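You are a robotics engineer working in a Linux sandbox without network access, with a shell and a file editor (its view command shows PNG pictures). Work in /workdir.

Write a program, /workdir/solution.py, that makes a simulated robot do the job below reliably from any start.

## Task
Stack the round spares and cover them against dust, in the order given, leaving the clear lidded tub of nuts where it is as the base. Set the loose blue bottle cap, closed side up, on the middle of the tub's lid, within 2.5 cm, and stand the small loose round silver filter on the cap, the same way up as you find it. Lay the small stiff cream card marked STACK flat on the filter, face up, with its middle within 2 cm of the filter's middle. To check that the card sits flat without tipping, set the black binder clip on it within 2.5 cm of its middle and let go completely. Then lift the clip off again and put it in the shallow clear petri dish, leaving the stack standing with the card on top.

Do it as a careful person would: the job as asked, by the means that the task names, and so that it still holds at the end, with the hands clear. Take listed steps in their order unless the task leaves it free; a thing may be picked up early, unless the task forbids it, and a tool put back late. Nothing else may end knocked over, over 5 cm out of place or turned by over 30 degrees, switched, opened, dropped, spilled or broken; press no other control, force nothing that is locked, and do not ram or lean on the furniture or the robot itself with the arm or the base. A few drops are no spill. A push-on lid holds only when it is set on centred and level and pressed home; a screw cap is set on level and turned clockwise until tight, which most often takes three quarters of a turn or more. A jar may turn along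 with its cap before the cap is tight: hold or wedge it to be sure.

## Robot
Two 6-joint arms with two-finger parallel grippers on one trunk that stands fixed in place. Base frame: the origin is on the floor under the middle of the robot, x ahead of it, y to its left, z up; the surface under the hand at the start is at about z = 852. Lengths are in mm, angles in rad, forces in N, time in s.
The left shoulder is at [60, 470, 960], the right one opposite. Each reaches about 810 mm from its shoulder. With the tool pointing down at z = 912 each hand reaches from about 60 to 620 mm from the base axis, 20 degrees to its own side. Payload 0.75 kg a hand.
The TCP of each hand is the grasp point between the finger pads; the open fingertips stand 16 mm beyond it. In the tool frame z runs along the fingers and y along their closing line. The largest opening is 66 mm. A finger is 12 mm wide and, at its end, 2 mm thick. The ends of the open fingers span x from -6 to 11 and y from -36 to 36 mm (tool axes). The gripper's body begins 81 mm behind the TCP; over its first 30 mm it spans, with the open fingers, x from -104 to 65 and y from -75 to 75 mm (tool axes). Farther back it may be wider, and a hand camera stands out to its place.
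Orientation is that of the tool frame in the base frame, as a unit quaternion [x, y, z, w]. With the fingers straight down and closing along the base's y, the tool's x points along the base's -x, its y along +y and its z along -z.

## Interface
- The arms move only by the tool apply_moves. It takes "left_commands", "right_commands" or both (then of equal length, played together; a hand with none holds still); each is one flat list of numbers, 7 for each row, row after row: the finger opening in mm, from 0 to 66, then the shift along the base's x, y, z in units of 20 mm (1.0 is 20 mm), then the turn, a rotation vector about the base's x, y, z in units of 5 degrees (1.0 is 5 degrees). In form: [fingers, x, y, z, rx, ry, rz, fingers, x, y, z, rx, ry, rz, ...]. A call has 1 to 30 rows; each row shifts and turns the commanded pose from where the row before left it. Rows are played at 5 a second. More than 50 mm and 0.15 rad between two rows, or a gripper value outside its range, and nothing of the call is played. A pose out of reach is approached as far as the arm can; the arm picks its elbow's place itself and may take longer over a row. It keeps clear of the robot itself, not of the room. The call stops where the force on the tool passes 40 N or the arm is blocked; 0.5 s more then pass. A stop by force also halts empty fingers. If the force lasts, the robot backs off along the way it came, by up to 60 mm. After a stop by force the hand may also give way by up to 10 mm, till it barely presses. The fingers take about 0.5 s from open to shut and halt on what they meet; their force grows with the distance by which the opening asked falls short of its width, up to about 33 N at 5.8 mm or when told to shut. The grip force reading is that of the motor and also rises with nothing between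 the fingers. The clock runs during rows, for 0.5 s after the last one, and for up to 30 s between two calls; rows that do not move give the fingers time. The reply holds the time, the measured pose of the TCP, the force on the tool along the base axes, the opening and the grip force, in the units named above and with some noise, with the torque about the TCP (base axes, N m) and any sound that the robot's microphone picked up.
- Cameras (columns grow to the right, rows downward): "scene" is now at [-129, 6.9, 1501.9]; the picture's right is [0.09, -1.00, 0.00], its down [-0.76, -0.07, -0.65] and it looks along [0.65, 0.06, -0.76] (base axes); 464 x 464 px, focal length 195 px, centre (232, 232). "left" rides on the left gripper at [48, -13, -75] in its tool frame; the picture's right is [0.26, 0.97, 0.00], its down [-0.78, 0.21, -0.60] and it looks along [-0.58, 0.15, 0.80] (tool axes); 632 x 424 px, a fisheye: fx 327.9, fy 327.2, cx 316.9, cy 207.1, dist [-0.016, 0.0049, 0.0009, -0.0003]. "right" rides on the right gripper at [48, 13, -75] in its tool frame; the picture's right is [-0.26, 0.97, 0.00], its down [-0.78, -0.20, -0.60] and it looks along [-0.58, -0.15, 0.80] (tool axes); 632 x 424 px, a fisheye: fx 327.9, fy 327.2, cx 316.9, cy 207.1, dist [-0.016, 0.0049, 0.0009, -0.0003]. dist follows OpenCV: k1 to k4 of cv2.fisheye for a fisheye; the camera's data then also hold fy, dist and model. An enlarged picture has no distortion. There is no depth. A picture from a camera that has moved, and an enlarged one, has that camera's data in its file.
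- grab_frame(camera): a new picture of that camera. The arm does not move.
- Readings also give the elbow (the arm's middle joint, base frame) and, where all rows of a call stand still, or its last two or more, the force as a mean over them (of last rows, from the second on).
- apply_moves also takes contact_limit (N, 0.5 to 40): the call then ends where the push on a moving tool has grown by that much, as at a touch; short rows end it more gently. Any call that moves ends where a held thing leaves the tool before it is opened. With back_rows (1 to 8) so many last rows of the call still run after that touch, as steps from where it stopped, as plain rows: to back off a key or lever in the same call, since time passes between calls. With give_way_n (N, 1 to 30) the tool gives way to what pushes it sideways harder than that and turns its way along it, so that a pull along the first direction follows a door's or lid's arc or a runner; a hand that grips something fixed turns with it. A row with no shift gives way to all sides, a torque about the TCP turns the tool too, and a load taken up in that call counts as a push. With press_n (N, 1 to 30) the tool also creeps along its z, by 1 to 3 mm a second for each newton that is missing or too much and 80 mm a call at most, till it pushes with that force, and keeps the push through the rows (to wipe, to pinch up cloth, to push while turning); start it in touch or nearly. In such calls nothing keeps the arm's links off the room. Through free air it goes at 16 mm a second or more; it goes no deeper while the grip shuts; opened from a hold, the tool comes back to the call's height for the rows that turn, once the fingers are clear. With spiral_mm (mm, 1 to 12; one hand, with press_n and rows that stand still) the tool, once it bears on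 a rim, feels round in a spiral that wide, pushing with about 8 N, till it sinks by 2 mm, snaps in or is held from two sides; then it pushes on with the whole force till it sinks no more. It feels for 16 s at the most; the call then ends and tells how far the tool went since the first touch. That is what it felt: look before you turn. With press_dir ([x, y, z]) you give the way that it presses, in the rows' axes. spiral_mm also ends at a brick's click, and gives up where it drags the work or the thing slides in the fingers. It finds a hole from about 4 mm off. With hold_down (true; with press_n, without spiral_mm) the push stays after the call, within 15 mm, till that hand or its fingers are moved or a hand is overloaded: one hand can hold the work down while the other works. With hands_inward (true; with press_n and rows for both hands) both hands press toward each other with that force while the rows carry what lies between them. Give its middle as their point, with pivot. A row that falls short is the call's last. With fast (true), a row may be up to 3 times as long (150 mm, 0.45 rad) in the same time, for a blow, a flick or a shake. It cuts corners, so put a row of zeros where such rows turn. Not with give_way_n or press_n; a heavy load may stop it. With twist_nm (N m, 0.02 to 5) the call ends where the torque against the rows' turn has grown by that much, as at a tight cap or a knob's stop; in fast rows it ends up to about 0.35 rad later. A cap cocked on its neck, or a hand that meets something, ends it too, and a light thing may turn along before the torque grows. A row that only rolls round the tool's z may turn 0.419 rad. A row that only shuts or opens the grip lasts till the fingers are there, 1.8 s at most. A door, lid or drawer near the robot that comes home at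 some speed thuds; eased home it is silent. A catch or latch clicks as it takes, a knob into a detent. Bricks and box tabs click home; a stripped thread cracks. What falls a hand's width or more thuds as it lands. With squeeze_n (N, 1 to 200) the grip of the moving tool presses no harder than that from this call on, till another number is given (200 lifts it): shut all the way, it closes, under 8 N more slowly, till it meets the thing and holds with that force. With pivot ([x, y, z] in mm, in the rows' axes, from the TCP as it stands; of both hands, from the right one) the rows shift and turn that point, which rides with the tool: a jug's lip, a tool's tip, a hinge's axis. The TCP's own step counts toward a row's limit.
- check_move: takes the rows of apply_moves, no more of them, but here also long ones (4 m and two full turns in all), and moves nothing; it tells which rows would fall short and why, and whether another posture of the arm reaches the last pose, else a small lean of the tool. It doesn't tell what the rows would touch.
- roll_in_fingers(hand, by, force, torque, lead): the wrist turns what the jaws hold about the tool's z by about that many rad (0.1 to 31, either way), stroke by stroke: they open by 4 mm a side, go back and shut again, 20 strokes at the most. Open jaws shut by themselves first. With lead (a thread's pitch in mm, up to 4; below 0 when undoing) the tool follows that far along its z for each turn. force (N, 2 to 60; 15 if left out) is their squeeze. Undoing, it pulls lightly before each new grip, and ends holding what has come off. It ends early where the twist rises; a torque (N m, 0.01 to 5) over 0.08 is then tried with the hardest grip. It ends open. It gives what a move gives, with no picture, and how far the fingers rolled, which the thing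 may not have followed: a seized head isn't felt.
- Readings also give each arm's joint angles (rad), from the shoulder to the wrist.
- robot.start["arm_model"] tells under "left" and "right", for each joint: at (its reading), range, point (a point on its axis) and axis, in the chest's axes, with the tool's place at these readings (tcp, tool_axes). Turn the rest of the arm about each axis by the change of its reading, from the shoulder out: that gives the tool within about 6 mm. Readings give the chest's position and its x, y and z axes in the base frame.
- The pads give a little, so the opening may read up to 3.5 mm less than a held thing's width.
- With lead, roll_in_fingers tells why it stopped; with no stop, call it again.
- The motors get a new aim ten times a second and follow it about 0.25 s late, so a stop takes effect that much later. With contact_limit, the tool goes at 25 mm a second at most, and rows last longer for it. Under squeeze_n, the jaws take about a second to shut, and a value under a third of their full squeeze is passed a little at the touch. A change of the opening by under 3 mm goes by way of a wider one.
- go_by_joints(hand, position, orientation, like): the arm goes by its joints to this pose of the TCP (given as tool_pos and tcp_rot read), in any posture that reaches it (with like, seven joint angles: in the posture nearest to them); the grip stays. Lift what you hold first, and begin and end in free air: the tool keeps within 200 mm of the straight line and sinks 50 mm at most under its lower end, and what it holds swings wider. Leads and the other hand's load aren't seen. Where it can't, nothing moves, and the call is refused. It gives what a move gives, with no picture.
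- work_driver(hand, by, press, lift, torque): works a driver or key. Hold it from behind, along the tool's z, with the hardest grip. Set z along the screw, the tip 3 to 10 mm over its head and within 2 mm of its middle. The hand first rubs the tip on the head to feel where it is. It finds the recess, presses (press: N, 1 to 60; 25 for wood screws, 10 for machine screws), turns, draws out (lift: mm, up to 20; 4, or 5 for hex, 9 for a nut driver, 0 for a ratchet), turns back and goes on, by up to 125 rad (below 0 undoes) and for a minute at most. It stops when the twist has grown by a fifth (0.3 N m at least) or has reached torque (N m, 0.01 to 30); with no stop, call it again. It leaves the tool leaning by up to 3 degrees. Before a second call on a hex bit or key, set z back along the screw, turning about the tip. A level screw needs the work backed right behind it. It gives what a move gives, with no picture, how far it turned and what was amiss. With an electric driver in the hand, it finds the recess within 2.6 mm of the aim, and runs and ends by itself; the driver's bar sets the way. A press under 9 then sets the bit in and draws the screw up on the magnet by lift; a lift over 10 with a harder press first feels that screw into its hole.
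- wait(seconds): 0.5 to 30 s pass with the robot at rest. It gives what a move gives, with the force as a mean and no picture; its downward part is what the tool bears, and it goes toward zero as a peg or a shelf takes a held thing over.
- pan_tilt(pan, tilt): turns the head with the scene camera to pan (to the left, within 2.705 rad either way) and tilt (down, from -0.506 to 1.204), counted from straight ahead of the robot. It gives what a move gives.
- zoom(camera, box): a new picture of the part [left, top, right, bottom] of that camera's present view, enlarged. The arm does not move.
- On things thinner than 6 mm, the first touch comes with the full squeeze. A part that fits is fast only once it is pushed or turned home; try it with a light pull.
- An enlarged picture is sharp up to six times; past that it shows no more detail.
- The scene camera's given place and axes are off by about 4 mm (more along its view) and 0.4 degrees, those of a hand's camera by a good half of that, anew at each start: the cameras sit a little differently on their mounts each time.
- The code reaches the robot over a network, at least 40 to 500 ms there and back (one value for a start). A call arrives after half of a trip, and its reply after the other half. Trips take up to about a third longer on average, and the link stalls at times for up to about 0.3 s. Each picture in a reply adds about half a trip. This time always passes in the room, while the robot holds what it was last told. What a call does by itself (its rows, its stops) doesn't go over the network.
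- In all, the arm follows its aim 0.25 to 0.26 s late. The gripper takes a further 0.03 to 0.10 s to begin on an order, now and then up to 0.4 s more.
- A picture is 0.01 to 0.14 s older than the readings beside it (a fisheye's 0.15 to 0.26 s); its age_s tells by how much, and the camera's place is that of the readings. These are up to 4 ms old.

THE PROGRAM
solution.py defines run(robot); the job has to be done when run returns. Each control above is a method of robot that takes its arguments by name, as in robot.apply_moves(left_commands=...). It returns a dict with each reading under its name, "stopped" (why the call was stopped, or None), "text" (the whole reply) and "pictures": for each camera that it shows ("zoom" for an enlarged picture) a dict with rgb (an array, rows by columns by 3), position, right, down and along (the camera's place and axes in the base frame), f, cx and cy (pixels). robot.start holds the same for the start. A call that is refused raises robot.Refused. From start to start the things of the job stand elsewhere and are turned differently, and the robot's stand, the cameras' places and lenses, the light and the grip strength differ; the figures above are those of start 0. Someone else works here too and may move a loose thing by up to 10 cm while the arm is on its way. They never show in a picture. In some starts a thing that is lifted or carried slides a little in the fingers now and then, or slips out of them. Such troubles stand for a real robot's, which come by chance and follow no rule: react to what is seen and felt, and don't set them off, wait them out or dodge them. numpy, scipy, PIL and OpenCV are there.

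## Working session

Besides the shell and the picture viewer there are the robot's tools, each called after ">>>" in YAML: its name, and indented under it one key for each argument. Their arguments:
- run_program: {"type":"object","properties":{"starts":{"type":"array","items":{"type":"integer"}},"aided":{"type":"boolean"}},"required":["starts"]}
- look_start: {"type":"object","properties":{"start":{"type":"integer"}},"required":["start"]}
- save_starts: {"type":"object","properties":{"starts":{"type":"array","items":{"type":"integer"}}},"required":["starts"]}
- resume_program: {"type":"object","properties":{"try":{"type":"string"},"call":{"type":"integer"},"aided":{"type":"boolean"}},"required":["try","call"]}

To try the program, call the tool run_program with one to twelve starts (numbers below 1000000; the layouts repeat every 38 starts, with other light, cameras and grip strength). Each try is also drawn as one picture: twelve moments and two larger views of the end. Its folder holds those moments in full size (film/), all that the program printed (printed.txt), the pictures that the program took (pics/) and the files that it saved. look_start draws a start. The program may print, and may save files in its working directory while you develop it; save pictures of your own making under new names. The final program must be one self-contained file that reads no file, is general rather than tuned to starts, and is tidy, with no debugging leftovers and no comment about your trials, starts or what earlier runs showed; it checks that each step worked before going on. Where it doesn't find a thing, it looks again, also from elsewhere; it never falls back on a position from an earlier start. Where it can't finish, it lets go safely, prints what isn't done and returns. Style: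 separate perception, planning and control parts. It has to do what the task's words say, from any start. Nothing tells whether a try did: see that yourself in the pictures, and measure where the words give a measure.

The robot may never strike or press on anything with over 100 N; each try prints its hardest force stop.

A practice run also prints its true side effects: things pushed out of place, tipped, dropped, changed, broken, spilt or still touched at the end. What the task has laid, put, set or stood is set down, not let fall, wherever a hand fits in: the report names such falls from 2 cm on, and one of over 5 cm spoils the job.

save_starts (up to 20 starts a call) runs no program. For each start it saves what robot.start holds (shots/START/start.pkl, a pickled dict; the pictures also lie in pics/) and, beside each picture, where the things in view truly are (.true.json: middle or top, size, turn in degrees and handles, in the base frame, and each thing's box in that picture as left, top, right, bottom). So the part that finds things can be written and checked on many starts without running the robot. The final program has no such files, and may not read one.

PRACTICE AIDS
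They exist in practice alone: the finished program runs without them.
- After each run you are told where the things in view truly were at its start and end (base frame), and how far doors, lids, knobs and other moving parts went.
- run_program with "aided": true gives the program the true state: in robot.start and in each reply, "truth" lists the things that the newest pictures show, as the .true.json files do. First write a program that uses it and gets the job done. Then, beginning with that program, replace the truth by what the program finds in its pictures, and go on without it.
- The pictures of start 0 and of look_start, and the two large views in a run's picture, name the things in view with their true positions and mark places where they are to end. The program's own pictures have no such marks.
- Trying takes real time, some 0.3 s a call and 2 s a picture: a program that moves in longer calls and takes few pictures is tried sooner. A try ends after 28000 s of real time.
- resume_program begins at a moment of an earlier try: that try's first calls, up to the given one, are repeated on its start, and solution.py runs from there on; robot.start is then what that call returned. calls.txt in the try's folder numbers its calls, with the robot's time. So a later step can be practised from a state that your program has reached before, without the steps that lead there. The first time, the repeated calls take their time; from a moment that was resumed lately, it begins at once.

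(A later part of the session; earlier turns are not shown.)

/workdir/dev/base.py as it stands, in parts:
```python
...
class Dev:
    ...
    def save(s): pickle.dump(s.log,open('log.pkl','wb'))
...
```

>>> run_program:
  starts: [60,62,70,74,72,116,118,120,122,124]

```text
start 60: the program ran to its end; ended at 677 s after 276 calls; force stops 0; side effects: none; picture: runs/051_start60/film.png
truly, at the start (base frame, mm): cap middle [600.0, 250.0, 865.0], turned -90.0 degrees; tub lid middle [544.0, 107.0, 973.0], turned 65.0 degrees; spare filter middle [513.0, 331.0, 863.0], turned 117.0 degrees; sample card middle [420.0, -205.0, 918.0], turned -90.0 degrees; binder clip middle [458.0, -101.0, 858.0], turned 130.0 degrees; weighing dish top [406.0, 246.0, 856.0], turned 94.0 degrees; petri dish middle [406.0, 246.0, 859.0], turned 94.0 degrees; clip jaw middle [457.0, -102.0, 864.0], turned to -0.0 degrees (shut 0.0, open 35.0); box of nitrile gloves middle [420.0, -270.0, 885.0], turned -90.0 degrees; tub of tube nuts middle [544.0, 107.0, 911.0], turned 65.0 degrees; tube nut middle [530.0, 120.0, 862.0], turned 88.0 degrees; mains connector middle [554.0, -61.0, 860.0], turned 0.0 degrees; tool drawer middle [443.0, 220.0, 719.0], slid to 0.0 (shut 0.0, open 360.0); result slip middle [547.0, -290.0, 852.0], its own corners [[522.0, -210.0, 852.0], [522.0, -370.0, 852.0], [572.0, -370.0, 853.0], [572.0, -210.0, 852.0]], 100% lying open; left toolbox latch middle [582.0, -389.0, 991.0], turned to -0.0 degrees (shut 0.0, open 100.0); pen middle [587.0, -300.0, 857.0], turned -90.0 degrees
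truly, at the end (base frame, mm): cap middle [540.0, 110.0, 987.0], turned -95.0 degrees; tub lid middle [539.0, 111.0, 973.0], turned 66.0 degrees; spare filter middle [544.0, 107.0, 1011.0], turned 123.0 degrees; sample card middle [540.0, 108.0, 1023.0], turned -61.0 degrees; binder clip middle [411.0, 238.0, 862.0], turned 23.0 degrees; weighing dish top [406.0, 246.0, 856.0], turned 94.0 degrees; left toolbox latch middle [582.0, -389.0, 991.0], turned to -0.0 degrees (shut 0.0, open 100.0); box of nitrile gloves middle [422.0, -263.0, 885.0], turned -89.0 degrees; right lid latch middle [298.0, 685.0, 978.0], turned to 90.0 degrees (shut 0.0, open 90.0); clip jaw middle [411.0, 239.0, 868.0], turned to -0.0 degrees (shut 0.0, open 35.0); petri dish middle [406.0, 246.0, 859.0], turned 94.0 degrees; mains adaptor middle [554.0, -436.0, 873.0], turned -90.0 degrees
truly, parts that move: clip jaw turns from 0 (shut) to 35 (open) degrees: -0 at the start, -0 to -0 on the way, -0 at the end; tool drawer slides from 0 (shut) to 360 (open) mm: 0 at the start, 0 to 0 on the way, 0 at the end; left toolbox latch turns from 0 (shut) to 100 (open) degrees: -0 at the start, -0 to -0 on the way, -0 at the end; right lid latch turns from 0 (shut) to 90 (open) degrees: 90 at the start, 90 to 90 on the way, 90 at the end; toolbox lid turns from 0 (shut) to 105 (open) degrees: -0 at the start, -0 to -0 on the way, -0 at the end; toolbox handle turns from 0 (shut) to 95 (open) degrees: -0 at the start, -0 to -0 on the way, -0 at the end
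Done: set the cap on the tub's lid (3 mm off the middle)
Done: stand the filter on the cap (1 mm off the middle)
Trouble: the card is not where it was
Done: lay the card on the filter (4 mm off the middle)
Done: set the clip on the card and let go (10 mm off the middle)
Done: put the clip in the dish (8 mm off the middle)
Done: leave the stack standing with the card on top (5 mm off the middle)
The stack stands with the card on top, and the clip is in the dish.

start 62: the program ran to its end; ended at 399 s after 204 calls; force stops 0; side effects: none; picture: runs/051_start62/film.png
truly, at the start (base frame, mm): cap middle [600.0, 250.0, 865.0], turned -90.0 degrees; tub lid middle [625.0, 130.0, 973.0], turned 158.0 degrees; spare filter middle [407.0, 243.0, 863.0], turned -2.0 degrees; sample card middle [420.0, -205.0, 918.0], turned -90.0 degrees; binder clip middle [444.0, -79.0, 858.0], turned -18.0 degrees; weighing dish top [316.0, 50.0, 856.0], turned 119.0 degrees; petri dish middle [316.0, 50.0, 859.0], turned 119.0 degrees; clip jaw middle [445.0, -79.0, 864.0], turned to -0.0 degrees (shut 0.0, open 35.0); box of nitrile gloves middle [420.0, -270.0, 885.0], turned -90.0 degrees; tub of tube nuts middle [625.0, 130.0, 911.0], turned 158.0 degrees; mains connector middle [554.0, -61.0, 860.0], turned 0.0 degrees; tube nut middle [607.0, 137.0, 862.0], turned 158.0 degrees; tube nut middle [613.0, 115.0, 862.0], turned -179.0 degrees; tube nut middle [626.0, 149.0, 862.0], turned -110.0 degrees; tool drawer middle [443.0, 220.0, 719.0], slid to 0.0 (shut 0.0, open 360.0); result slip middle [547.0, -290.0, 852.0], its own corners [[522.0, -210.0, 852.0], [522.0, -370.0, 852.0], [572.0, -370.0, 853.0], [572.0, -210.0, 852.0]], 100% lying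 open
truly, at the end (base frame, mm): cap middle [626.0, 129.0, 987.0], turned -92.0 degrees; tub lid middle [624.0, 132.0, 973.0], turned 158.0 degrees; spare filter middle [626.0, 130.0, 1011.0], turned 2.0 degrees; sample card middle [625.0, 132.0, 1023.0], turned -61.0 degrees; binder clip middle [318.0, 42.0, 862.0], turned -1.0 degrees; weighing dish top [316.0, 50.0, 856.0], turned 119.0 degrees; left toolbox latch middle [582.0, -389.0, 991.0], turned to -0.0 degrees (shut 0.0, open 100.0); box of nitrile gloves middle [420.0, -270.0, 885.0], turned -90.0 degrees
truly, parts that move: clip jaw turns from 0 (shut) to 35 (open) degrees: -0 at the start, -0 to -0 on the way, -0 at the end; tool drawer slides from 0 (shut) to 360 (open) mm: 0 at the start, 0 to 0 on the way, 0 at the end; right lid latch turns from 0 (shut) to 90 (open) degrees: 90 at the start, 90 to 90 on the way, 90 at the end; toolbox lid turns from 0 (shut) to 105 (open) degrees: -0 at the start, -0 to -0 on the way, -0 at the end; toolbox handle turns from 0 (shut) to 95 (open) degrees: -0 at the start, -0 to -0 on the way, -0 at the end; right toolbox latch turns from 0 (shut) to 100 (open) degrees: -0 at the start, -0 to -0 on the way, -0 at the end; left toolbox latch turns from 0 (shut) to 100 (open) degrees: -0 at the start, -0 to -0 on the way, -0 at the end
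Done: set the cap on the tub's lid (4 mm off the middle)
Trouble: the filter is not where it was
Done: stand the filter on the cap (1 mm off the middle)
Done: lay the card on the filter (2 mm off the middle)
Done: set the clip on the card and let go (7 mm off the middle)
Done: put the clip in the dish (7 mm off the middle)
Done: leave the stack standing with the card on top (2 mm off the middle)
The stack stands with the card on top, and the clip is in the dish.

start 70: the program ran to its end; ended at 385 s after 197 calls; force stops 0; side effects: none; picture: runs/051_start70/film.png
truly, at the start (base frame, mm): cap middle [600.0, 250.0, 865.0], turned -90.0 degrees; tub lid middle [631.0, 103.0, 973.0], turned 151.0 degrees; spare filter middle [484.0, 325.0, 863.0], turned -64.0 degrees; sample card middle [420.0, -205.0, 918.0], turned -90.0 degrees; binder clip middle [422.0, -90.0, 858.0], turned -151.0 degrees; weighing dish top [424.0, 92.0, 856.0], turned 106.0 degrees; pump button middle [273.0, 748.0, 1042.0], slid to -0.0 (shut 0.0, open 2.0); right lid latch middle [297.0, 686.0, 978.0], turned to 90.0 degrees (shut 0.0, open 90.0); read key middle [292.0, 806.0, 1128.0], slid to -0.0 (shut 0.0, open 2.0); printer flap middle [272.0, 796.0, 985.0], turned to -0.0 degrees (shut 0.0, open 80.0); print button middle [275.0, 843.0, 1042.0], slid to -0.0 (shut 0.0, open 2.0); power button middle [274.0, 814.0, 914.0], slid to -0.0 (shut 0.0, open 2.0); clip jaw middle [422.0, -91.0, 864.0], turned to -0.0 degrees (shut 0.0, open 35.0); box of nitrile gloves middle [420.0, -270.0, 885.0], turned -90.0 degrees; analyser lid middle [330.0, 932.0, 1181.0], turned to 183.5 degrees (shut 0.0, open 184.0); petri dish middle [424.0, 92.0, 859.0],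 turned 106.0 degrees
truly, at the end (base frame, mm): cap middle [625.0, 104.0, 987.0], turned -76.0 degrees; tub lid middle [627.0, 106.0, 973.0], turned 150.0 degrees; spare filter middle [625.0, 105.0, 1011.0], turned -108.0 degrees; sample card middle [623.0, 104.0, 1023.0], turned -75.0 degrees; binder clip middle [425.0, 92.0, 862.0], turned -163.0 degrees; weighing dish top [424.0, 92.0, 856.0], turned 106.0 degrees; left toolbox latch middle [582.0, -389.0, 991.0], turned to -0.0 degrees (shut 0.0, open 100.0); box of nitrile gloves middle [420.0, -270.0, 885.0], turned -90.0 degrees; right lid latch middle [297.0, 686.0, 978.0], turned to 90.0 degrees (shut 0.0, open 90.0)
truly, parts that move: pump button slides from 0 (shut) to 2 (open) mm: -0 at the start, -0 to -0 on the way, -0 at the end; right lid latch turns from 0 (shut) to 90 (open) degrees: 90 at the start, 90 to 90 on the way, 90 at the end; read key slides from 0 (shut) to 2 (open) mm: -0 at the start, -0 to -0 on the way, -0 at the end; printer flap turns from 0 (shut) to 80 (open) degrees: -0 at the start, -0 to -0 on the way, -0 at the end; print button slides from 0 (shut) to 2 (open) mm: -0 at the start, -0 to -0 on the way, -0 at the end; power button slides from 0 (shut) to 2 (open) mm: -0 at the start, -0 to -0 on the way, -0 at the end; clip jaw turns from 0 (shut) to 35 (open) degrees: -0 at the start, -0 to -0 on the way, -0 at the end; analyser lid turns from 0 (shut) to 184 (open) degrees: 183.5 at the start, 183.5 to 183.5 on the way, 183.5 at the end
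Done: set the cap on the tub's lid (3 mm off the middle)
Done: stand the filter on the cap (1 mm off the middle)
Done: lay the card on the filter (2 mm off the middle)
Done: set the clip on the card and let go (1 mm off the middle)
Done: put the clip in the dish (2 mm off the middle)
Done: leave the stack standing with the card on top (3 mm off the middle)
The stack stands with the card on top, and the clip is in the dish.

start 74: the program ran to its end; ended at 456 s after 223 calls; force stops 0; side effects: none; picture: runs/051_start74/film.png
truly, at the start (base frame, mm): cap middle [600.0, 250.0, 865.0], turned -90.0 degrees; tub lid middle [668.0, 112.0, 973.0], turned 81.0 degrees; spare filter middle [520.0, 362.0, 863.0], turned -122.0 degrees; sample card middle [420.0, -205.0, 918.0], turned -90.0 degrees; binder clip middle [474.0, -69.0, 858.0], turned -18.0 degrees; weighing dish top [405.0, 156.0, 856.0], turned -146.0 degrees; right lid latch middle [297.0, 686.0, 978.0], turned to 90.0 degrees (shut 0.0, open 90.0); pump button middle [273.0, 748.0, 1042.0], slid to -0.0 (shut 0.0, open 2.0); printer flap middle [272.0, 796.0, 985.0], turned to -0.0 degrees (shut 0.0, open 80.0); print button middle [275.0, 843.0, 1042.0], slid to -0.0 (shut 0.0, open 2.0); power button middle [274.0, 814.0, 914.0], slid to -0.0 (shut 0.0, open 2.0); clip jaw middle [475.0, -69.0, 864.0], turned to -0.0 degrees (shut 0.0, open 35.0); box of nitrile gloves middle [420.0, -270.0, 885.0], turned -90.0 degrees; analyser lid middle [330.0, 932.0, 1181.0], turned to 183.5 degrees (shut 0.0, open 184.0); mains connector middle [554.0, -61.0, 860.0], turned 0.0 degrees; petri dish middle [405.0, 156.0, 859.0], turned -146.0 degrees
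truly, at the end (base frame, mm): cap middle [657.0, 119.0, 987.0], turned -113.0 degrees; tub lid middle [667.0, 112.0, 973.0], turned 82.0 degrees; spare filter middle [657.0, 120.0, 1011.0], turned -107.0 degrees; sample card middle [656.0, 120.0, 1023.0], turned -60.0 degrees; binder clip middle [407.0, 150.0, 862.0], turned 23.0 degrees; weighing dish top [405.0, 156.0, 856.0], turned -146.0 degrees; box of nitrile gloves middle [420.0, -270.0, 885.0], turned -90.0 degrees; left toolbox latch middle [582.0, -389.0, 991.0], turned to -0.0 degrees (shut 0.0, open 100.0); right lid latch middle [297.0, 686.0, 978.0], turned to 90.0 degrees (shut 0.0, open 90.0); clip jaw middle [406.0, 151.0, 868.0], turned to -0.0 degrees (shut 0.0, open 35.0); petri dish middle [405.0, 156.0, 859.0], turned -146.0 degrees; mains adaptor middle [554.0, -436.0, 873.0], turned -90.0 degrees
truly, parts that move: right lid latch turns from 0 (shut) to 90 (open) degrees: 90 at the start, 90 to 90 on the way, 90 at the end; pump button slides from 0 (shut) to 2 (open) mm: -0 at the start, -0 to -0 on the way, -0 at the end; printer flap turns from 0 (shut) to 80 (open) degrees: -0 at the start, -0 to -0 on the way, -0 at the end; print button slides from 0 (shut) to 2 (open) mm: -0 at the start, -0 to -0 on the way, -0 at the end; power button slides from 0 (shut) to 2 (open) mm: -0 at the start, -0 to -0 on the way, -0 at the end; clip jaw turns from 0 (shut) to 35 (open) degrees: -0 at the start, -0 to -0 on the way, -0 at the end; analyser lid turns from 0 (shut) to 184 (open) degrees: 183.5 at the start, 183.5 to 183.5 on the way, 183.5 at the end; toolbox lid turns from 0 (shut) to 105 (open) degrees: -0 at the start, -0 to -0 on the way, -0 at the end
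Done: set the cap on the tub's lid (11 mm off the middle)
Done: stand the filter on the cap (1 mm off the middle)
Done: lay the card on the filter (1 mm off the middle)
Done: set the clip on the card and let go (4 mm off the middle)
Done: put the clip in the dish (4 mm off the middle)
Done: leave the stack standing with the card on top (1 mm off the middle)
The stack stands with the card on top, and the clip is in the dish.

start 72: the program ran to its end; ended at 452 s after 209 calls; force stops 0; side effects: none; picture: runs/051_start72/film.png
truly, at the start (base frame, mm): cap middle [600.0, 300.0, 865.0], turned -90.0 degrees; tub lid middle [642.0, 197.0, 973.0], turned -81.0 degrees; spare filter middle [370.0, 334.0, 863.0], turned 4.0 degrees; sample card middle [420.0, -155.0, 918.0], turned -90.0 degrees; binder clip middle [426.0, -52.0, 858.0], turned 159.0 degrees; weighing dish top [484.0, 87.0, 856.0], turned -27.0 degrees; clip jaw middle [426.0, -52.0, 864.0], turned to -0.0 degrees (shut 0.0, open 35.0); box of nitrile gloves middle [420.0, -220.0, 885.0], turned -90.0 degrees; petri dish middle [484.0, 87.0, 859.0], turned -27.0 degrees; mains connector middle [554.0, -11.0, 860.0], turned 0.0 degrees; tub of tube nuts middle [642.0, 197.0, 911.0], turned -81.0 degrees; tube nut middle [625.0, 188.0, 862.0], turned 11.0 degrees; result slip middle [547.0, -240.0, 852.0], its own corners [[522.0, -160.0, 852.0], [522.0, -320.0, 852.0], [572.0, -320.0, 853.0], [572.0, -160.0, 852.0]], 100% lying open; tool drawer middle [443.0, 270.0, 719.0], slid to 0.0 (shut 0.0, open 360.0); left toolbox latch middle [582.0, -339.0, 991.0], turned to -0.0 degrees (shut 0.0, open 100.0); pen middle [587.0, -250.0, 857.0], turned -90.0 degrees
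truly, at the end (base frame, mm): cap middle [642.0, 197.0, 987.0], turned -75.0 degrees; tub lid middle [637.0, 200.0, 973.0], turned -81.0 degrees; spare filter middle [641.0, 199.0, 1011.0], turned 41.0 degrees; sample card middle [637.0, 200.0, 1023.0], turned -64.0 degrees; binder clip middle [479.0, 100.0, 862.0], turned -162.0 degrees; weighing dish top [484.0, 87.0, 856.0], turned -27.0 degrees; left toolbox latch middle [582.0, -339.0, 991.0], turned to -0.0 degrees (shut 0.0, open 100.0); box of nitrile gloves middle [420.0, -220.0, 885.0], turned -90.0 degrees; right toolbox latch middle [592.0, -579.0, 991.0], turned to -0.0 degrees (shut 0.0, open 100.0); mains adaptor middle [554.0, -386.0, 873.0], turned -90.0 degrees
truly, parts that move: clip jaw turns from 0 (shut) to 35 (open) degrees: -0 at the start, -0 to -0 on the way, -0 at the end; tool drawer slides from 0 (shut) to 360 (open) mm: 0 at the start, 0 to 0 on the way, 0 at the end; left toolbox latch turns from 0 (shut) to 100 (open) degrees: -0 at the start, -0 to -0 on the way, -0 at the end; right lid latch turns from 0 (shut) to 90 (open) degrees: 90 at the start, 90 to 90 on the way, 90 at the end; toolbox lid turns from 0 (shut) to 105 (open) degrees: -0 at the start, -0 to -0 on the way, -0 at the end; toolbox handle turns from 0 (shut) to 95 (open) degrees: -0 at the start, -0 to -0 on the way, -0 at the end; right toolbox latch turns from 0 (shut) to 100 (open) degrees: -0 at the start, -0 to -0 on the way, -0 at the end
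Done: set the cap on the tub's lid (3 mm off the middle)
Trouble: the filter is not where it was
Done: stand the filter on the cap (1 mm off the middle)
Done: lay the card on the filter (3 mm off the middle)
Done: set the clip on the card and let go (3 mm off the middle)
Done: put the clip in the dish (13 mm off the middle)
Done: leave the stack standing with the card on top (6 mm off the middle)
The stack stands with the card on top, and the clip is in the dish.

start 116: the program ran to its end; ended at 517 s after 249 calls; force stops 0; side effects: none; picture: runs/051_start116/film.png
truly, at the start (base frame, mm): cap middle [600.0, 250.0, 865.0], turned -90.0 degrees; tub lid middle [435.0, 42.0, 973.0], turned 167.0 degrees; spare filter middle [424.0, 308.0, 863.0], turned 78.0 degrees; sample card middle [420.0, -205.0, 918.0], turned -90.0 degrees; binder clip middle [481.0, -87.0, 858.0], turned 51.0 degrees; weighing dish top [454.0, 217.0, 856.0], turned 18.0 degrees; tub of tube nuts middle [435.0, 42.0, 911.0], turned 167.0 degrees; petri dish middle [454.0, 217.0, 859.0], turned 18.0 degrees; clip jaw middle [480.0, -86.0, 864.0], turned to -0.0 degrees (shut 0.0, open 35.0); box of nitrile gloves middle [420.0, -270.0, 885.0], turned -90.0 degrees; mains connector middle [554.0, -61.0, 860.0], turned 0.0 degrees; tool drawer middle [443.0, 220.0, 719.0], slid to 0.0 (shut 0.0, open 360.0); result slip middle [547.0, -290.0, 852.0], its own corners [[522.0, -210.0, 852.0], [522.0, -370.0, 852.0], [572.0, -370.0, 853.0], [572.0, -210.0, 852.0]], 100% lying open; calibration record middle [662.0, -97.0, 852.0], its own corners [[588.0, 8.0, 852.0], [588.0, -202.0, 852.0], [736.0, -202.0, 852.0], [736.0, 8.0, 853.0]], 100% lying open; pen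 middle [587.0, -300.0, 857.0], turned -90.0 degrees; left toolbox latch middle [582.0, -389.0, 991.0], turned to -0.0 degrees (shut 0.0, open 100.0)
truly, at the end (base frame, mm): cap middle [435.0, 44.0, 987.0], turned -128.0 degrees; tub lid middle [430.0, 44.0, 973.0], turned 167.0 degrees; spare filter middle [432.0, 43.0, 1011.0], turned 70.0 degrees; sample card middle [432.0, 42.0, 1023.0], turned -69.0 degrees; binder clip middle [460.0, 222.0, 862.0], turned 100.0 degrees; weighing dish top [453.0, 224.0, 856.0], turned 18.0 degrees; box of nitrile gloves middle [415.0, -270.0, 885.0], turned -88.0 degrees; left toolbox latch middle [582.0, -389.0, 991.0], turned to -0.0 degrees (shut 0.0, open 100.0); right lid latch middle [298.0, 685.0, 978.0], turned to 90.0 degrees (shut 0.0, open 90.0); clip jaw middle [459.0, 222.0, 868.0], turned to -0.0 degrees (shut 0.0, open 35.0); petri dish middle [453.0, 224.0, 859.0], turned 18.0 degrees; mains adaptor middle [554.0, -436.0, 873.0], turned -90.0 degrees
truly, parts that move: clip jaw turns from 0 (shut) to 35 (open) degrees: -0 at the start, -0 to -0 on the way, -0 at the end; tool drawer slides from 0 (shut) to 360 (open) mm: 0 at the start, 0 to 0 on the way, 0 at the end; left toolbox latch turns from 0 (shut) to 100 (open) degrees: -0 at the start, -0 to -0 on the way, -0 at the end; right lid latch turns from 0 (shut) to 90 (open) degrees: 90 at the start, 90 to 90 on the way, 90 at the end; toolbox lid turns from 0 (shut) to 105 (open) degrees: -0 at the start, -0 to -0 on the way, -0 at the end; toolbox handle turns from 0 (shut) to 95 (open) degrees: -0 at the start, -0 to -0 on the way, -0 at the end; right toolbox latch turns from 0 (shut) to 100 (open) degrees: -0 at the start, -0 to -0 on the way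, -0 at the end
Done: set the cap on the tub's lid (3 mm off the middle)
Done: stand the filter on the cap (1 mm off the middle)
Done: lay the card on the filter (1 mm off the middle)
Done: set the clip on the card and let go (6 mm off the middle)
Done: put the clip in the dish (7 mm off the middle)
Done: leave the stack standing with the card on top (3 mm off the middle)
The stack stands with the card on top, and the clip is in the dish.

start 118: the program ran to its end; ended at 460 s after 194 calls; force stops 0; side effects: none; picture: runs/051_start118/film.png
truly, at the start (base frame, mm): cap middle [650.0, 300.0, 865.0], turned -90.0 degrees; tub lid middle [647.0, 178.0, 973.0], turned 60.0 degrees; spare filter middle [470.0, 424.0, 863.0], turned 51.0 degrees; sample card middle [470.0, -155.0, 918.0], turned -90.0 degrees; binder clip middle [544.0, -8.0, 858.0], turned -136.0 degrees; weighing dish top [400.0, 214.0, 856.0], turned 54.0 degrees; pump button middle [323.0, 797.0, 1042.0], slid to -0.0 (shut 0.0, open 2.0); right lid latch middle [348.0, 735.0, 978.0], turned to 90.0 degrees (shut 0.0, open 90.0); printer flap middle [322.0, 845.0, 985.0], turned to 0.0 degrees (shut 0.0, open 80.0); print button middle [325.0, 892.0, 1042.0], slid to -0.0 (shut 0.0, open 2.0); box of nitrile gloves middle [470.0, -220.0, 885.0], turned -90.0 degrees; analyser lid middle [380.0, 982.0, 1181.0], turned to 183.5 degrees (shut 0.0, open 184.0); clip jaw middle [545.0, -9.0, 864.0], turned to -0.0 degrees (shut 0.0, open 35.0); petri dish middle [400.0, 214.0, 859.0], turned 54.0 degrees; mains connector middle [604.0, -11.0, 860.0], turned 0.0 degrees; result slip middle [597.0, -240.0, 852.0], its own corners [[572.0, -160.0, 852.0], [572.0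, -320.0, 852.0], [622.0, -320.0, 853.0], [622.0, -160.0, 852.0]], 100% lying open
truly, at the end (base frame, mm): cap middle [640.0, 179.0, 987.0], turned -83.0 degrees; tub lid middle [637.0, 183.0, 973.0], turned 59.0 degrees; spare filter middle [638.0, 181.0, 1011.0], turned 60.0 degrees; sample card middle [635.0, 182.0, 1023.0], turned -59.0 degrees; binder clip middle [392.0, 207.0, 862.0], turned -92.0 degrees; weighing dish top [400.0, 207.0, 856.0], turned 54.0 degrees; clip jaw middle [393.0, 207.0, 868.0], turned to -0.0 degrees (shut 0.0, open 35.0); petri dish middle [400.0, 207.0, 859.0], turned 54.0 degrees; box of nitrile gloves middle [470.0, -220.0, 885.0], turned -90.0 degrees; left toolbox latch middle [632.0, -339.0, 991.0], turned to -0.0 degrees (shut 0.0, open 100.0)
truly, parts that move: pump button slides from 0 (shut) to 2 (open) mm: -0 at the start, -0 to -0 on the way, -0 at the end; right lid latch turns from 0 (shut) to 90 (open) degrees: 90 at the start, 90 to 90 on the way, 90 at the end; printer flap turns from 0 (shut) to 80 (open) degrees: 0 at the start, 0 to 0 on the way, 0 at the end; print button slides from 0 (shut) to 2 (open) mm: -0 at the start, -0 to -0 on the way, -0 at the end; analyser lid turns from 0 (shut) to 184 (open) degrees: 183.5 at the start, 183.5 to 183.5 on the way, 183.5 at the end; clip jaw turns from 0 (shut) to 35 (open) degrees: -0 at the start, -0 to -0 on the way, -0 at the end; left toolbox latch turns from 0 (shut) to 100 (open) degrees: -0 at the start, -0 to -0 on the way, -0 at the end; toolbox lid turns from 0 (shut) to 105 (open) degrees: -0 at the start, -0 to -0 on the way, -0 at the end
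Done: set the cap on the tub's lid (2 mm off the middle)
Done: stand the filter on the cap (1 mm off the middle)
Done: lay the card on the filter (2 mm off the middle)
Done: set the clip on the card and let go (2 mm off the middle)
Done: put the clip in the dish (10 mm off the middle)
Done: leave the stack standing with the card on top (13 mm off the middle)
The stack stands with the card on top, and the clip is in the dish.

start 120: the program ran to its end; ended at 452 s after 233 calls; force stops 0; side effects: none; picture: runs/051_start120/film.png
truly, at the start (base frame, mm): cap middle [650.0, 200.0, 865.0], turned -90.0 degrees; tub lid middle [657.0, 83.0, 973.0], turned 62.0 degrees; spare filter middle [392.0, 195.0, 863.0], turned 98.0 degrees; sample card middle [470.0, -255.0, 918.0], turned -90.0 degrees; binder clip middle [545.0, -152.0, 858.0], turned 172.0 degrees; weighing dish top [495.0, 4.0, 856.0], turned -49.0 degrees; pump button middle [324.0, 697.0, 1042.0], slid to -0.0 (shut 0.0, open 2.0); print button middle [325.0, 792.0, 1042.0], slid to -0.0 (shut 0.0, open 2.0); right lid latch middle [348.0, 635.0, 978.0], turned to 90.0 degrees (shut 0.0, open 90.0); printer flap middle [323.0, 745.0, 985.0], turned to 0.0 degrees (shut 0.0, open 80.0); analyser lid middle [380.0, 882.0, 1181.0], turned to 183.5 degrees (shut 0.0, open 184.0); power button middle [325.0, 763.0, 914.0], slid to -0.0 (shut 0.0, open 2.0); box of nitrile gloves middle [470.0, -320.0, 885.0], turned -90.0 degrees; petri dish middle [495.0, 4.0, 859.0], turned -49.0 degrees; clip jaw middle [545.0, -152.0, 864.0], turned to -0.0 degrees (shut 0.0, open 35.0); dust cap middle [321.0, 896.0, 916.0], turned -91.0 degrees
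truly, at the end (base frame, mm): cap middle [643.0, 85.0, 987.0], turned -79.0 degrees; tub lid middle [656.0, 83.0, 973.0], turned 63.0 degrees; spare filter middle [649.0, 85.0, 1011.0], turned 90.0 degrees; sample card middle [644.0, 86.0, 1023.0], turned -69.0 degrees; binder clip middle [501.0, 4.0, 862.0], turned 74.0 degrees; weighing dish top [495.0, 5.0, 856.0], turned -49.0 degrees; right lid latch middle [348.0, 635.0, 978.0], turned to 90.0 degrees (shut 0.0, open 90.0); box of nitrile gloves middle [470.0, -320.0, 885.0], turned -90.0 degrees; left toolbox latch middle [632.0, -439.0, 991.0], turned to -0.0 degrees (shut 0.0, open 100.0); printer flap middle [323.0, 745.0, 985.0], turned to 0.0 degrees (shut 0.0, open 80.0)
truly, parts that move: pump button slides from 0 (shut) to 2 (open) mm: -0 at the start, -0 to -0 on the way, -0 at the end; print button slides from 0 (shut) to 2 (open) mm: -0 at the start, -0 to -0 on the way, -0 at the end; right lid latch turns from 0 (shut) to 90 (open) degrees: 90 at the start, 90 to 90 on the way, 90 at the end; printer flap turns from 0 (shut) to 80 (open) degrees: 0 at the start, 0 to 0 on the way, 0 at the end; analyser lid turns from 0 (shut) to 184 (open) degrees: 183.5 at the start, 183.5 to 183.5 on the way, 183.5 at the end; power button slides from 0 (shut) to 2 (open) mm: -0 at the start, -0 to -0 on the way, -0 at the end; clip jaw turns from 0 (shut) to 35 (open) degrees: -0 at the start, -0 to -0 on the way, -0 at the end; toolbox lid turns from 0 (shut) to 105 (open) degrees: -0 at the start, -0 to -0 on the way, -0 at the end
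Done: set the cap on the tub's lid (11 mm off the middle)
Done: stand the filter on the cap (6 mm off the middle)
Done: lay the card on the filter (3 mm off the middle)
Done: set the clip on the card and let go (12 mm off the middle)
Done: put the clip in the dish (5 mm off the middle)
Done: leave the stack standing with the card on top (5 mm off the middle)
The stack stands with the card on top, and the clip is in the dish.

start 122: the program ran to its end; ended at 450 s after 233 calls; force stops 0; side effects: none; picture: runs/051_start122/film.png
truly, at the start (base frame, mm): cap middle [600.0, 200.0, 865.0], turned -90.0 degrees; tub lid middle [564.0, 61.0, 973.0], turned -44.0 degrees; spare filter middle [490.0, 284.0, 863.0], turned 118.0 degrees; sample card middle [420.0, -255.0, 918.0], turned -90.0 degrees; binder clip middle [477.0, -159.0, 858.0], turned 172.0 degrees; weighing dish top [378.0, 144.0, 856.0], turned -126.0 degrees; read key middle [293.0, 755.0, 1128.0], slid to -0.0 (shut 0.0, open 2.0); pump button middle [273.0, 697.0, 1042.0], slid to -0.0 (shut 0.0, open 2.0); span key middle [293.0, 792.0, 1128.0], slid to -0.0 (shut 0.0, open 2.0); zero key middle [294.0, 829.0, 1128.0], slid to -0.0 (shut 0.0, open 2.0); right lid latch middle [298.0, 635.0, 978.0], turned to 90.0 degrees (shut 0.0, open 90.0); print button middle [275.0, 793.0, 1042.0], slid to -0.0 (shut 0.0, open 2.0); printer flap middle [272.0, 745.0, 985.0], turned to -0.0 degrees (shut 0.0, open 80.0); ignite key middle [295.0, 867.0, 1128.0], slid to -0.0 (shut 0.0, open 2.0); analyser lid middle [330.0, 882.0, 1181.0], turned to 183.5 degrees (shut 0.0, open 184.0); clip jaw middle [477.0, -159.0, 864.0], turned to -0.0 degrees (shut 0.0, open 35.0)
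truly, at the end (base frame, mm): cap middle [563.0, 62.0, 987.0], turned -86.0 degrees; tub lid middle [562.0, 62.0, 973.0], turned -44.0 degrees; spare filter middle [561.0, 65.0, 1011.0], turned 117.0 degrees; sample card middle [561.0, 66.0, 1023.0], turned -75.0 degrees; binder clip middle [388.0, 147.0, 862.0], turned 83.0 degrees; weighing dish top [379.0, 152.0, 856.0], turned -125.0 degrees; right lid latch middle [298.0, 635.0, 978.0], turned to 90.0 degrees (shut 0.0, open 90.0); box of nitrile gloves middle [420.0, -320.0, 885.0], turned -90.0 degrees; left toolbox latch middle [582.0, -439.0, 991.0], turned to -0.0 degrees (shut 0.0, open 100.0); clip jaw middle [387.0, 147.0, 868.0], turned to -0.0 degrees (shut 0.0, open 35.0); printer flap middle [272.0, 745.0, 985.0], turned to -0.0 degrees (shut 0.0, open 80.0); petri dish middle [379.0, 152.0, 859.0], turned -125.0 degrees
truly, parts that move: read key slides from 0 (shut) to 2 (open) mm: -0 at the start, -0 to -0 on the way, -0 at the end; pump button slides from 0 (shut) to 2 (open) mm: -0 at the start, -0 to -0 on the way, -0 at the end; span key slides from 0 (shut) to 2 (open) mm: -0 at the start, -0 to -0 on the way, -0 at the end; zero key slides from 0 (shut) to 2 (open) mm: -0 at the start, -0 to -0 on the way, -0 at the end; right lid latch turns from 0 (shut) to 90 (open) degrees: 90 at the start, 90 to 90 on the way, 90 at the end; print button slides from 0 (shut) to 2 (open) mm: -0 at the start, -0 to -0 on the way, -0 at the end; printer flap turns from 0 (shut) to 80 (open) degrees: -0 at the start, -0 to -0 on the way, -0 at the end; ignite key slides from 0 (shut) to 2 (open) mm: -0 at the start, -0 to -0 on the way, -0 at the end
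Done: set the cap on the tub's lid (2 mm off the middle)
Done: stand the filter on the cap (2 mm off the middle)
Done: lay the card on the filter (1 mm off the middle)
Done: set the clip on the card and let go (9 mm off the middle)
Done: put the clip in the dish (10 mm off the middle)
Done: leave the stack standing with the card on top (3 mm off the middle)
The stack stands with the card on top, and the clip is in the dish.

start 124: the program ran to its end; ended at 467 s after 226 calls; force stops 0; side effects: none; picture: runs/051_start124/film.png
truly, at the start (base frame, mm): cap middle [550.0, 250.0, 865.0], turned -90.0 degrees; tub lid middle [617.0, 95.0, 973.0], turned -118.0 degrees; spare filter middle [457.0, 140.0, 863.0], turned 115.0 degrees; sample card middle [370.0, -205.0, 918.0], turned -90.0 degrees; binder clip middle [389.0, -108.0, 858.0], turned -60.0 degrees; weighing dish top [274.0, 181.0, 856.0], turned 143.0 degrees; pump button middle [224.0, 747.0, 1042.0], slid to -0.0 (shut 0.0, open 2.0); print button middle [225.0, 842.0, 1042.0], slid to -0.0 (shut 0.0, open 2.0); right lid latch middle [248.0, 685.0, 978.0], turned to 90.0 degrees (shut 0.0, open 90.0); printer flap middle [223.0, 795.0, 985.0], turned to 0.0 degrees (shut 0.0, open 80.0); analyser lid middle [280.0, 932.0, 1181.0], turned to 183.5 degrees (shut 0.0, open 184.0); clip jaw middle [390.0, -108.0, 864.0], turned to -0.0 degrees (shut 0.0, open 35.0); box of nitrile gloves middle [370.0, -270.0, 885.0], turned -90.0 degrees; power button middle [225.0, 813.0, 914.0], slid to -0.0 (shut 0.0, open 2.0); mains connector middle [504.0, -61.0, 860.0], turned 0.0 degrees; petri dish middle [274.0, 181.0, 859.0], turned 143.0 degrees
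truly, at the end (base frame, mm): cap middle [617.0, 96.0, 987.0], turned -120.0 degrees; tub lid middle [613.0, 97.0, 973.0], turned -118.0 degrees; spare filter middle [617.0, 96.0, 1011.0], turned 93.0 degrees; sample card middle [613.0, 95.0, 1023.0], turned -62.0 degrees; binder clip middle [275.0, 183.0, 862.0], turned -173.0 degrees; weighing dish top [275.0, 181.0, 856.0], turned 143.0 degrees; left toolbox latch middle [532.0, -389.0, 991.0], turned to -0.0 degrees (shut 0.0, open 100.0); box of nitrile gloves middle [370.0, -270.0, 885.0], turned -90.0 degrees; clip jaw middle [275.0, 183.0, 868.0], turned to -0.0 degrees (shut 0.0, open 35.0); petri dish middle [275.0, 181.0, 859.0], turned 143.0 degrees; mains adaptor middle [504.0, -436.0, 873.0], turned -90.0 degrees; toolbox lid middle [629.0, -510.0, 1020.0], turned to -0.0 degrees (shut 0.0, open 105.0); right toolbox latch middle [542.0, -629.0, 991.0], turned to -0.0 degrees (shut 0.0, open 100.0); toolbox handle middle [648.0, -509.0, 1033.0], turned to -0.0 degrees (shut 0.0, open 95.0); tube cap middle [588.0, 518.0, 953.0], turned -90.0 degrees; result slip middle [497.0, -290.0, 852.0], its own corners [[472.0, -210.0, 852.0], [472.0, -370.0, 852.0], [522.0, -370.0, 853.0], [522.0, -210.0, 852.0]], 100% lying open
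truly, parts that move: pump button slides from 0 (shut) to 2 (open) mm: -0 at the start, -0 to -0 on the way, -0 at the end; print button slides from 0 (shut) to 2 (open) mm: -0 at the start, -0 to -0 on the way, -0 at the end; right lid latch turns from 0 (shut) to 90 (open) degrees: 90 at the start, 90 to 90 on the way, 90 at the end; printer flap turns from 0 (shut) to 80 (open) degrees: 0 at the start, 0 to 0 on the way, 0 at the end; analyser lid turns from 0 (shut) to 184 (open) degrees: 183.5 at the start, 183.5 to 183.5 on the way, 183.5 at the end; clip jaw turns from 0 (shut) to 35 (open) degrees: -0 at the start, -0 to -0 on the way, -0 at the end; power button slides from 0 (shut) to 2 (open) mm: -0 at the start, -0 to -0 on the way, -0 at the end; left toolbox latch turns from 0 (shut) to 100 (open) degrees: -0 at the start, -0 to -0 on the way, -0 at the end
Done: set the cap on the tub's lid (4 mm off the middle)
Done: stand the filter on the cap (1 mm off the middle)
Done: lay the card on the filter (5 mm off the middle)
Done: set the clip on the card and let go (4 mm off the middle)
Done: put the clip in the dish (2 mm off the middle)
Done: leave the stack standing with the card on top (5 mm off the middle)
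The stack stands with the card on top, and the clip is in the dish.
```

View /workdir/runs/051_start118/film.png

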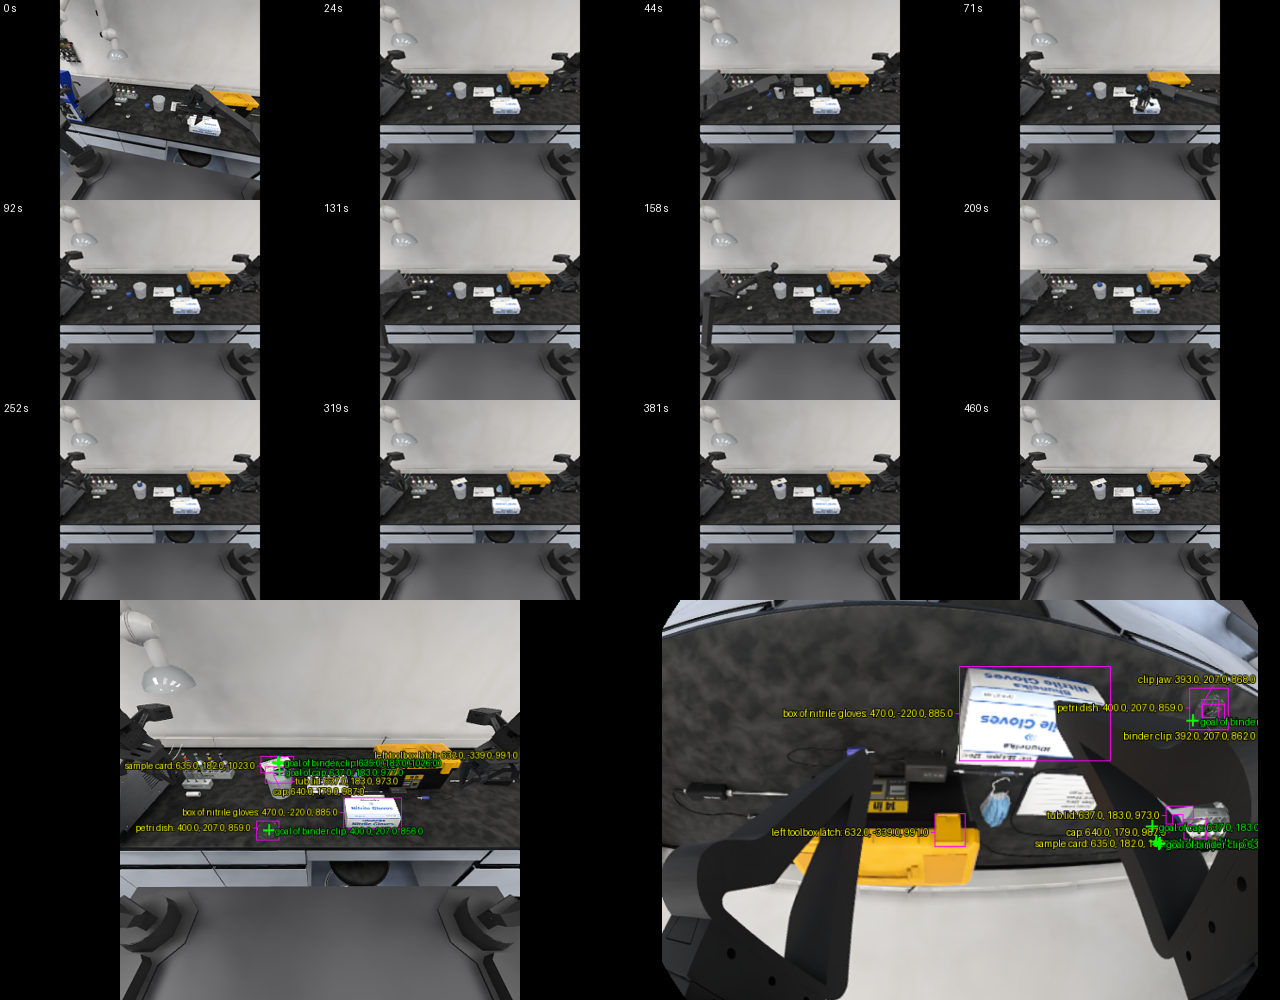

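```bash
cd /workdir && ls runs/051_start118 runs/051_start118/film | head -40; ls runs/051_start118/pics | wc -l
```

```text
runs/051_start118:
calls.txt
film
film.png
pics
printed.txt
solution.py

runs/051_start118/film:
00_0s.png
01_24s.png
02_44s.png
03_71s.png
04_92s.png
05_131s.png
06_158s.png
07_209s.png
08_252s.png
09_319s.png
10_381s.png
11_460s.png
180
```

```bash
cd /workdir && ls runs/051_start118/pics | tail -8; tail -12 runs/051_start118/calls.txt | cut -c1-160; python3 - <<'E'
import glob
from PIL import Image, ImageDraw
runs=sorted(glob.glob('/workdir/runs/051_start*'))
W=250
sheet=Image.new('RGB',(5*W,4*W))
for i,r in enumerate(runs):
    z=sorted(p for p in glob.glob(r+'/pics/*.png') if 'zoom' in p)
    for k,p in enumerate(z[-2:]):
        im=Image.open(p).convert('RGB').resize((W,W))
        ImageDraw.Draw(im).text((4,4),r.split('_')[-1]+' '+p.split('/')[-1],fill=(255,0,0))
        sheet.paste(im,((i%5)*W,((i//5)*2+k)*W))
sheet.save('/workdir/view/a.png')
E
```

```text
223_zoom.json
223_zoom.png
224_zoom.json
224_zoom.png
230_zoom.json
230_zoom.png
231_zoom.json
231_zoom.png
183 432.1 s apply_moves
184 432.6 s zoom
185 433.4 s zoom
186 437.8 s apply_moves
187 438.3 s zoom
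188 439.0 s zoom
189 443.5 s apply_moves
190 445.3 s apply_moves
191 452.0 s apply_moves
192 458.6 s apply_moves
193 459.1 s zoom
194 459.9 s zoom
```

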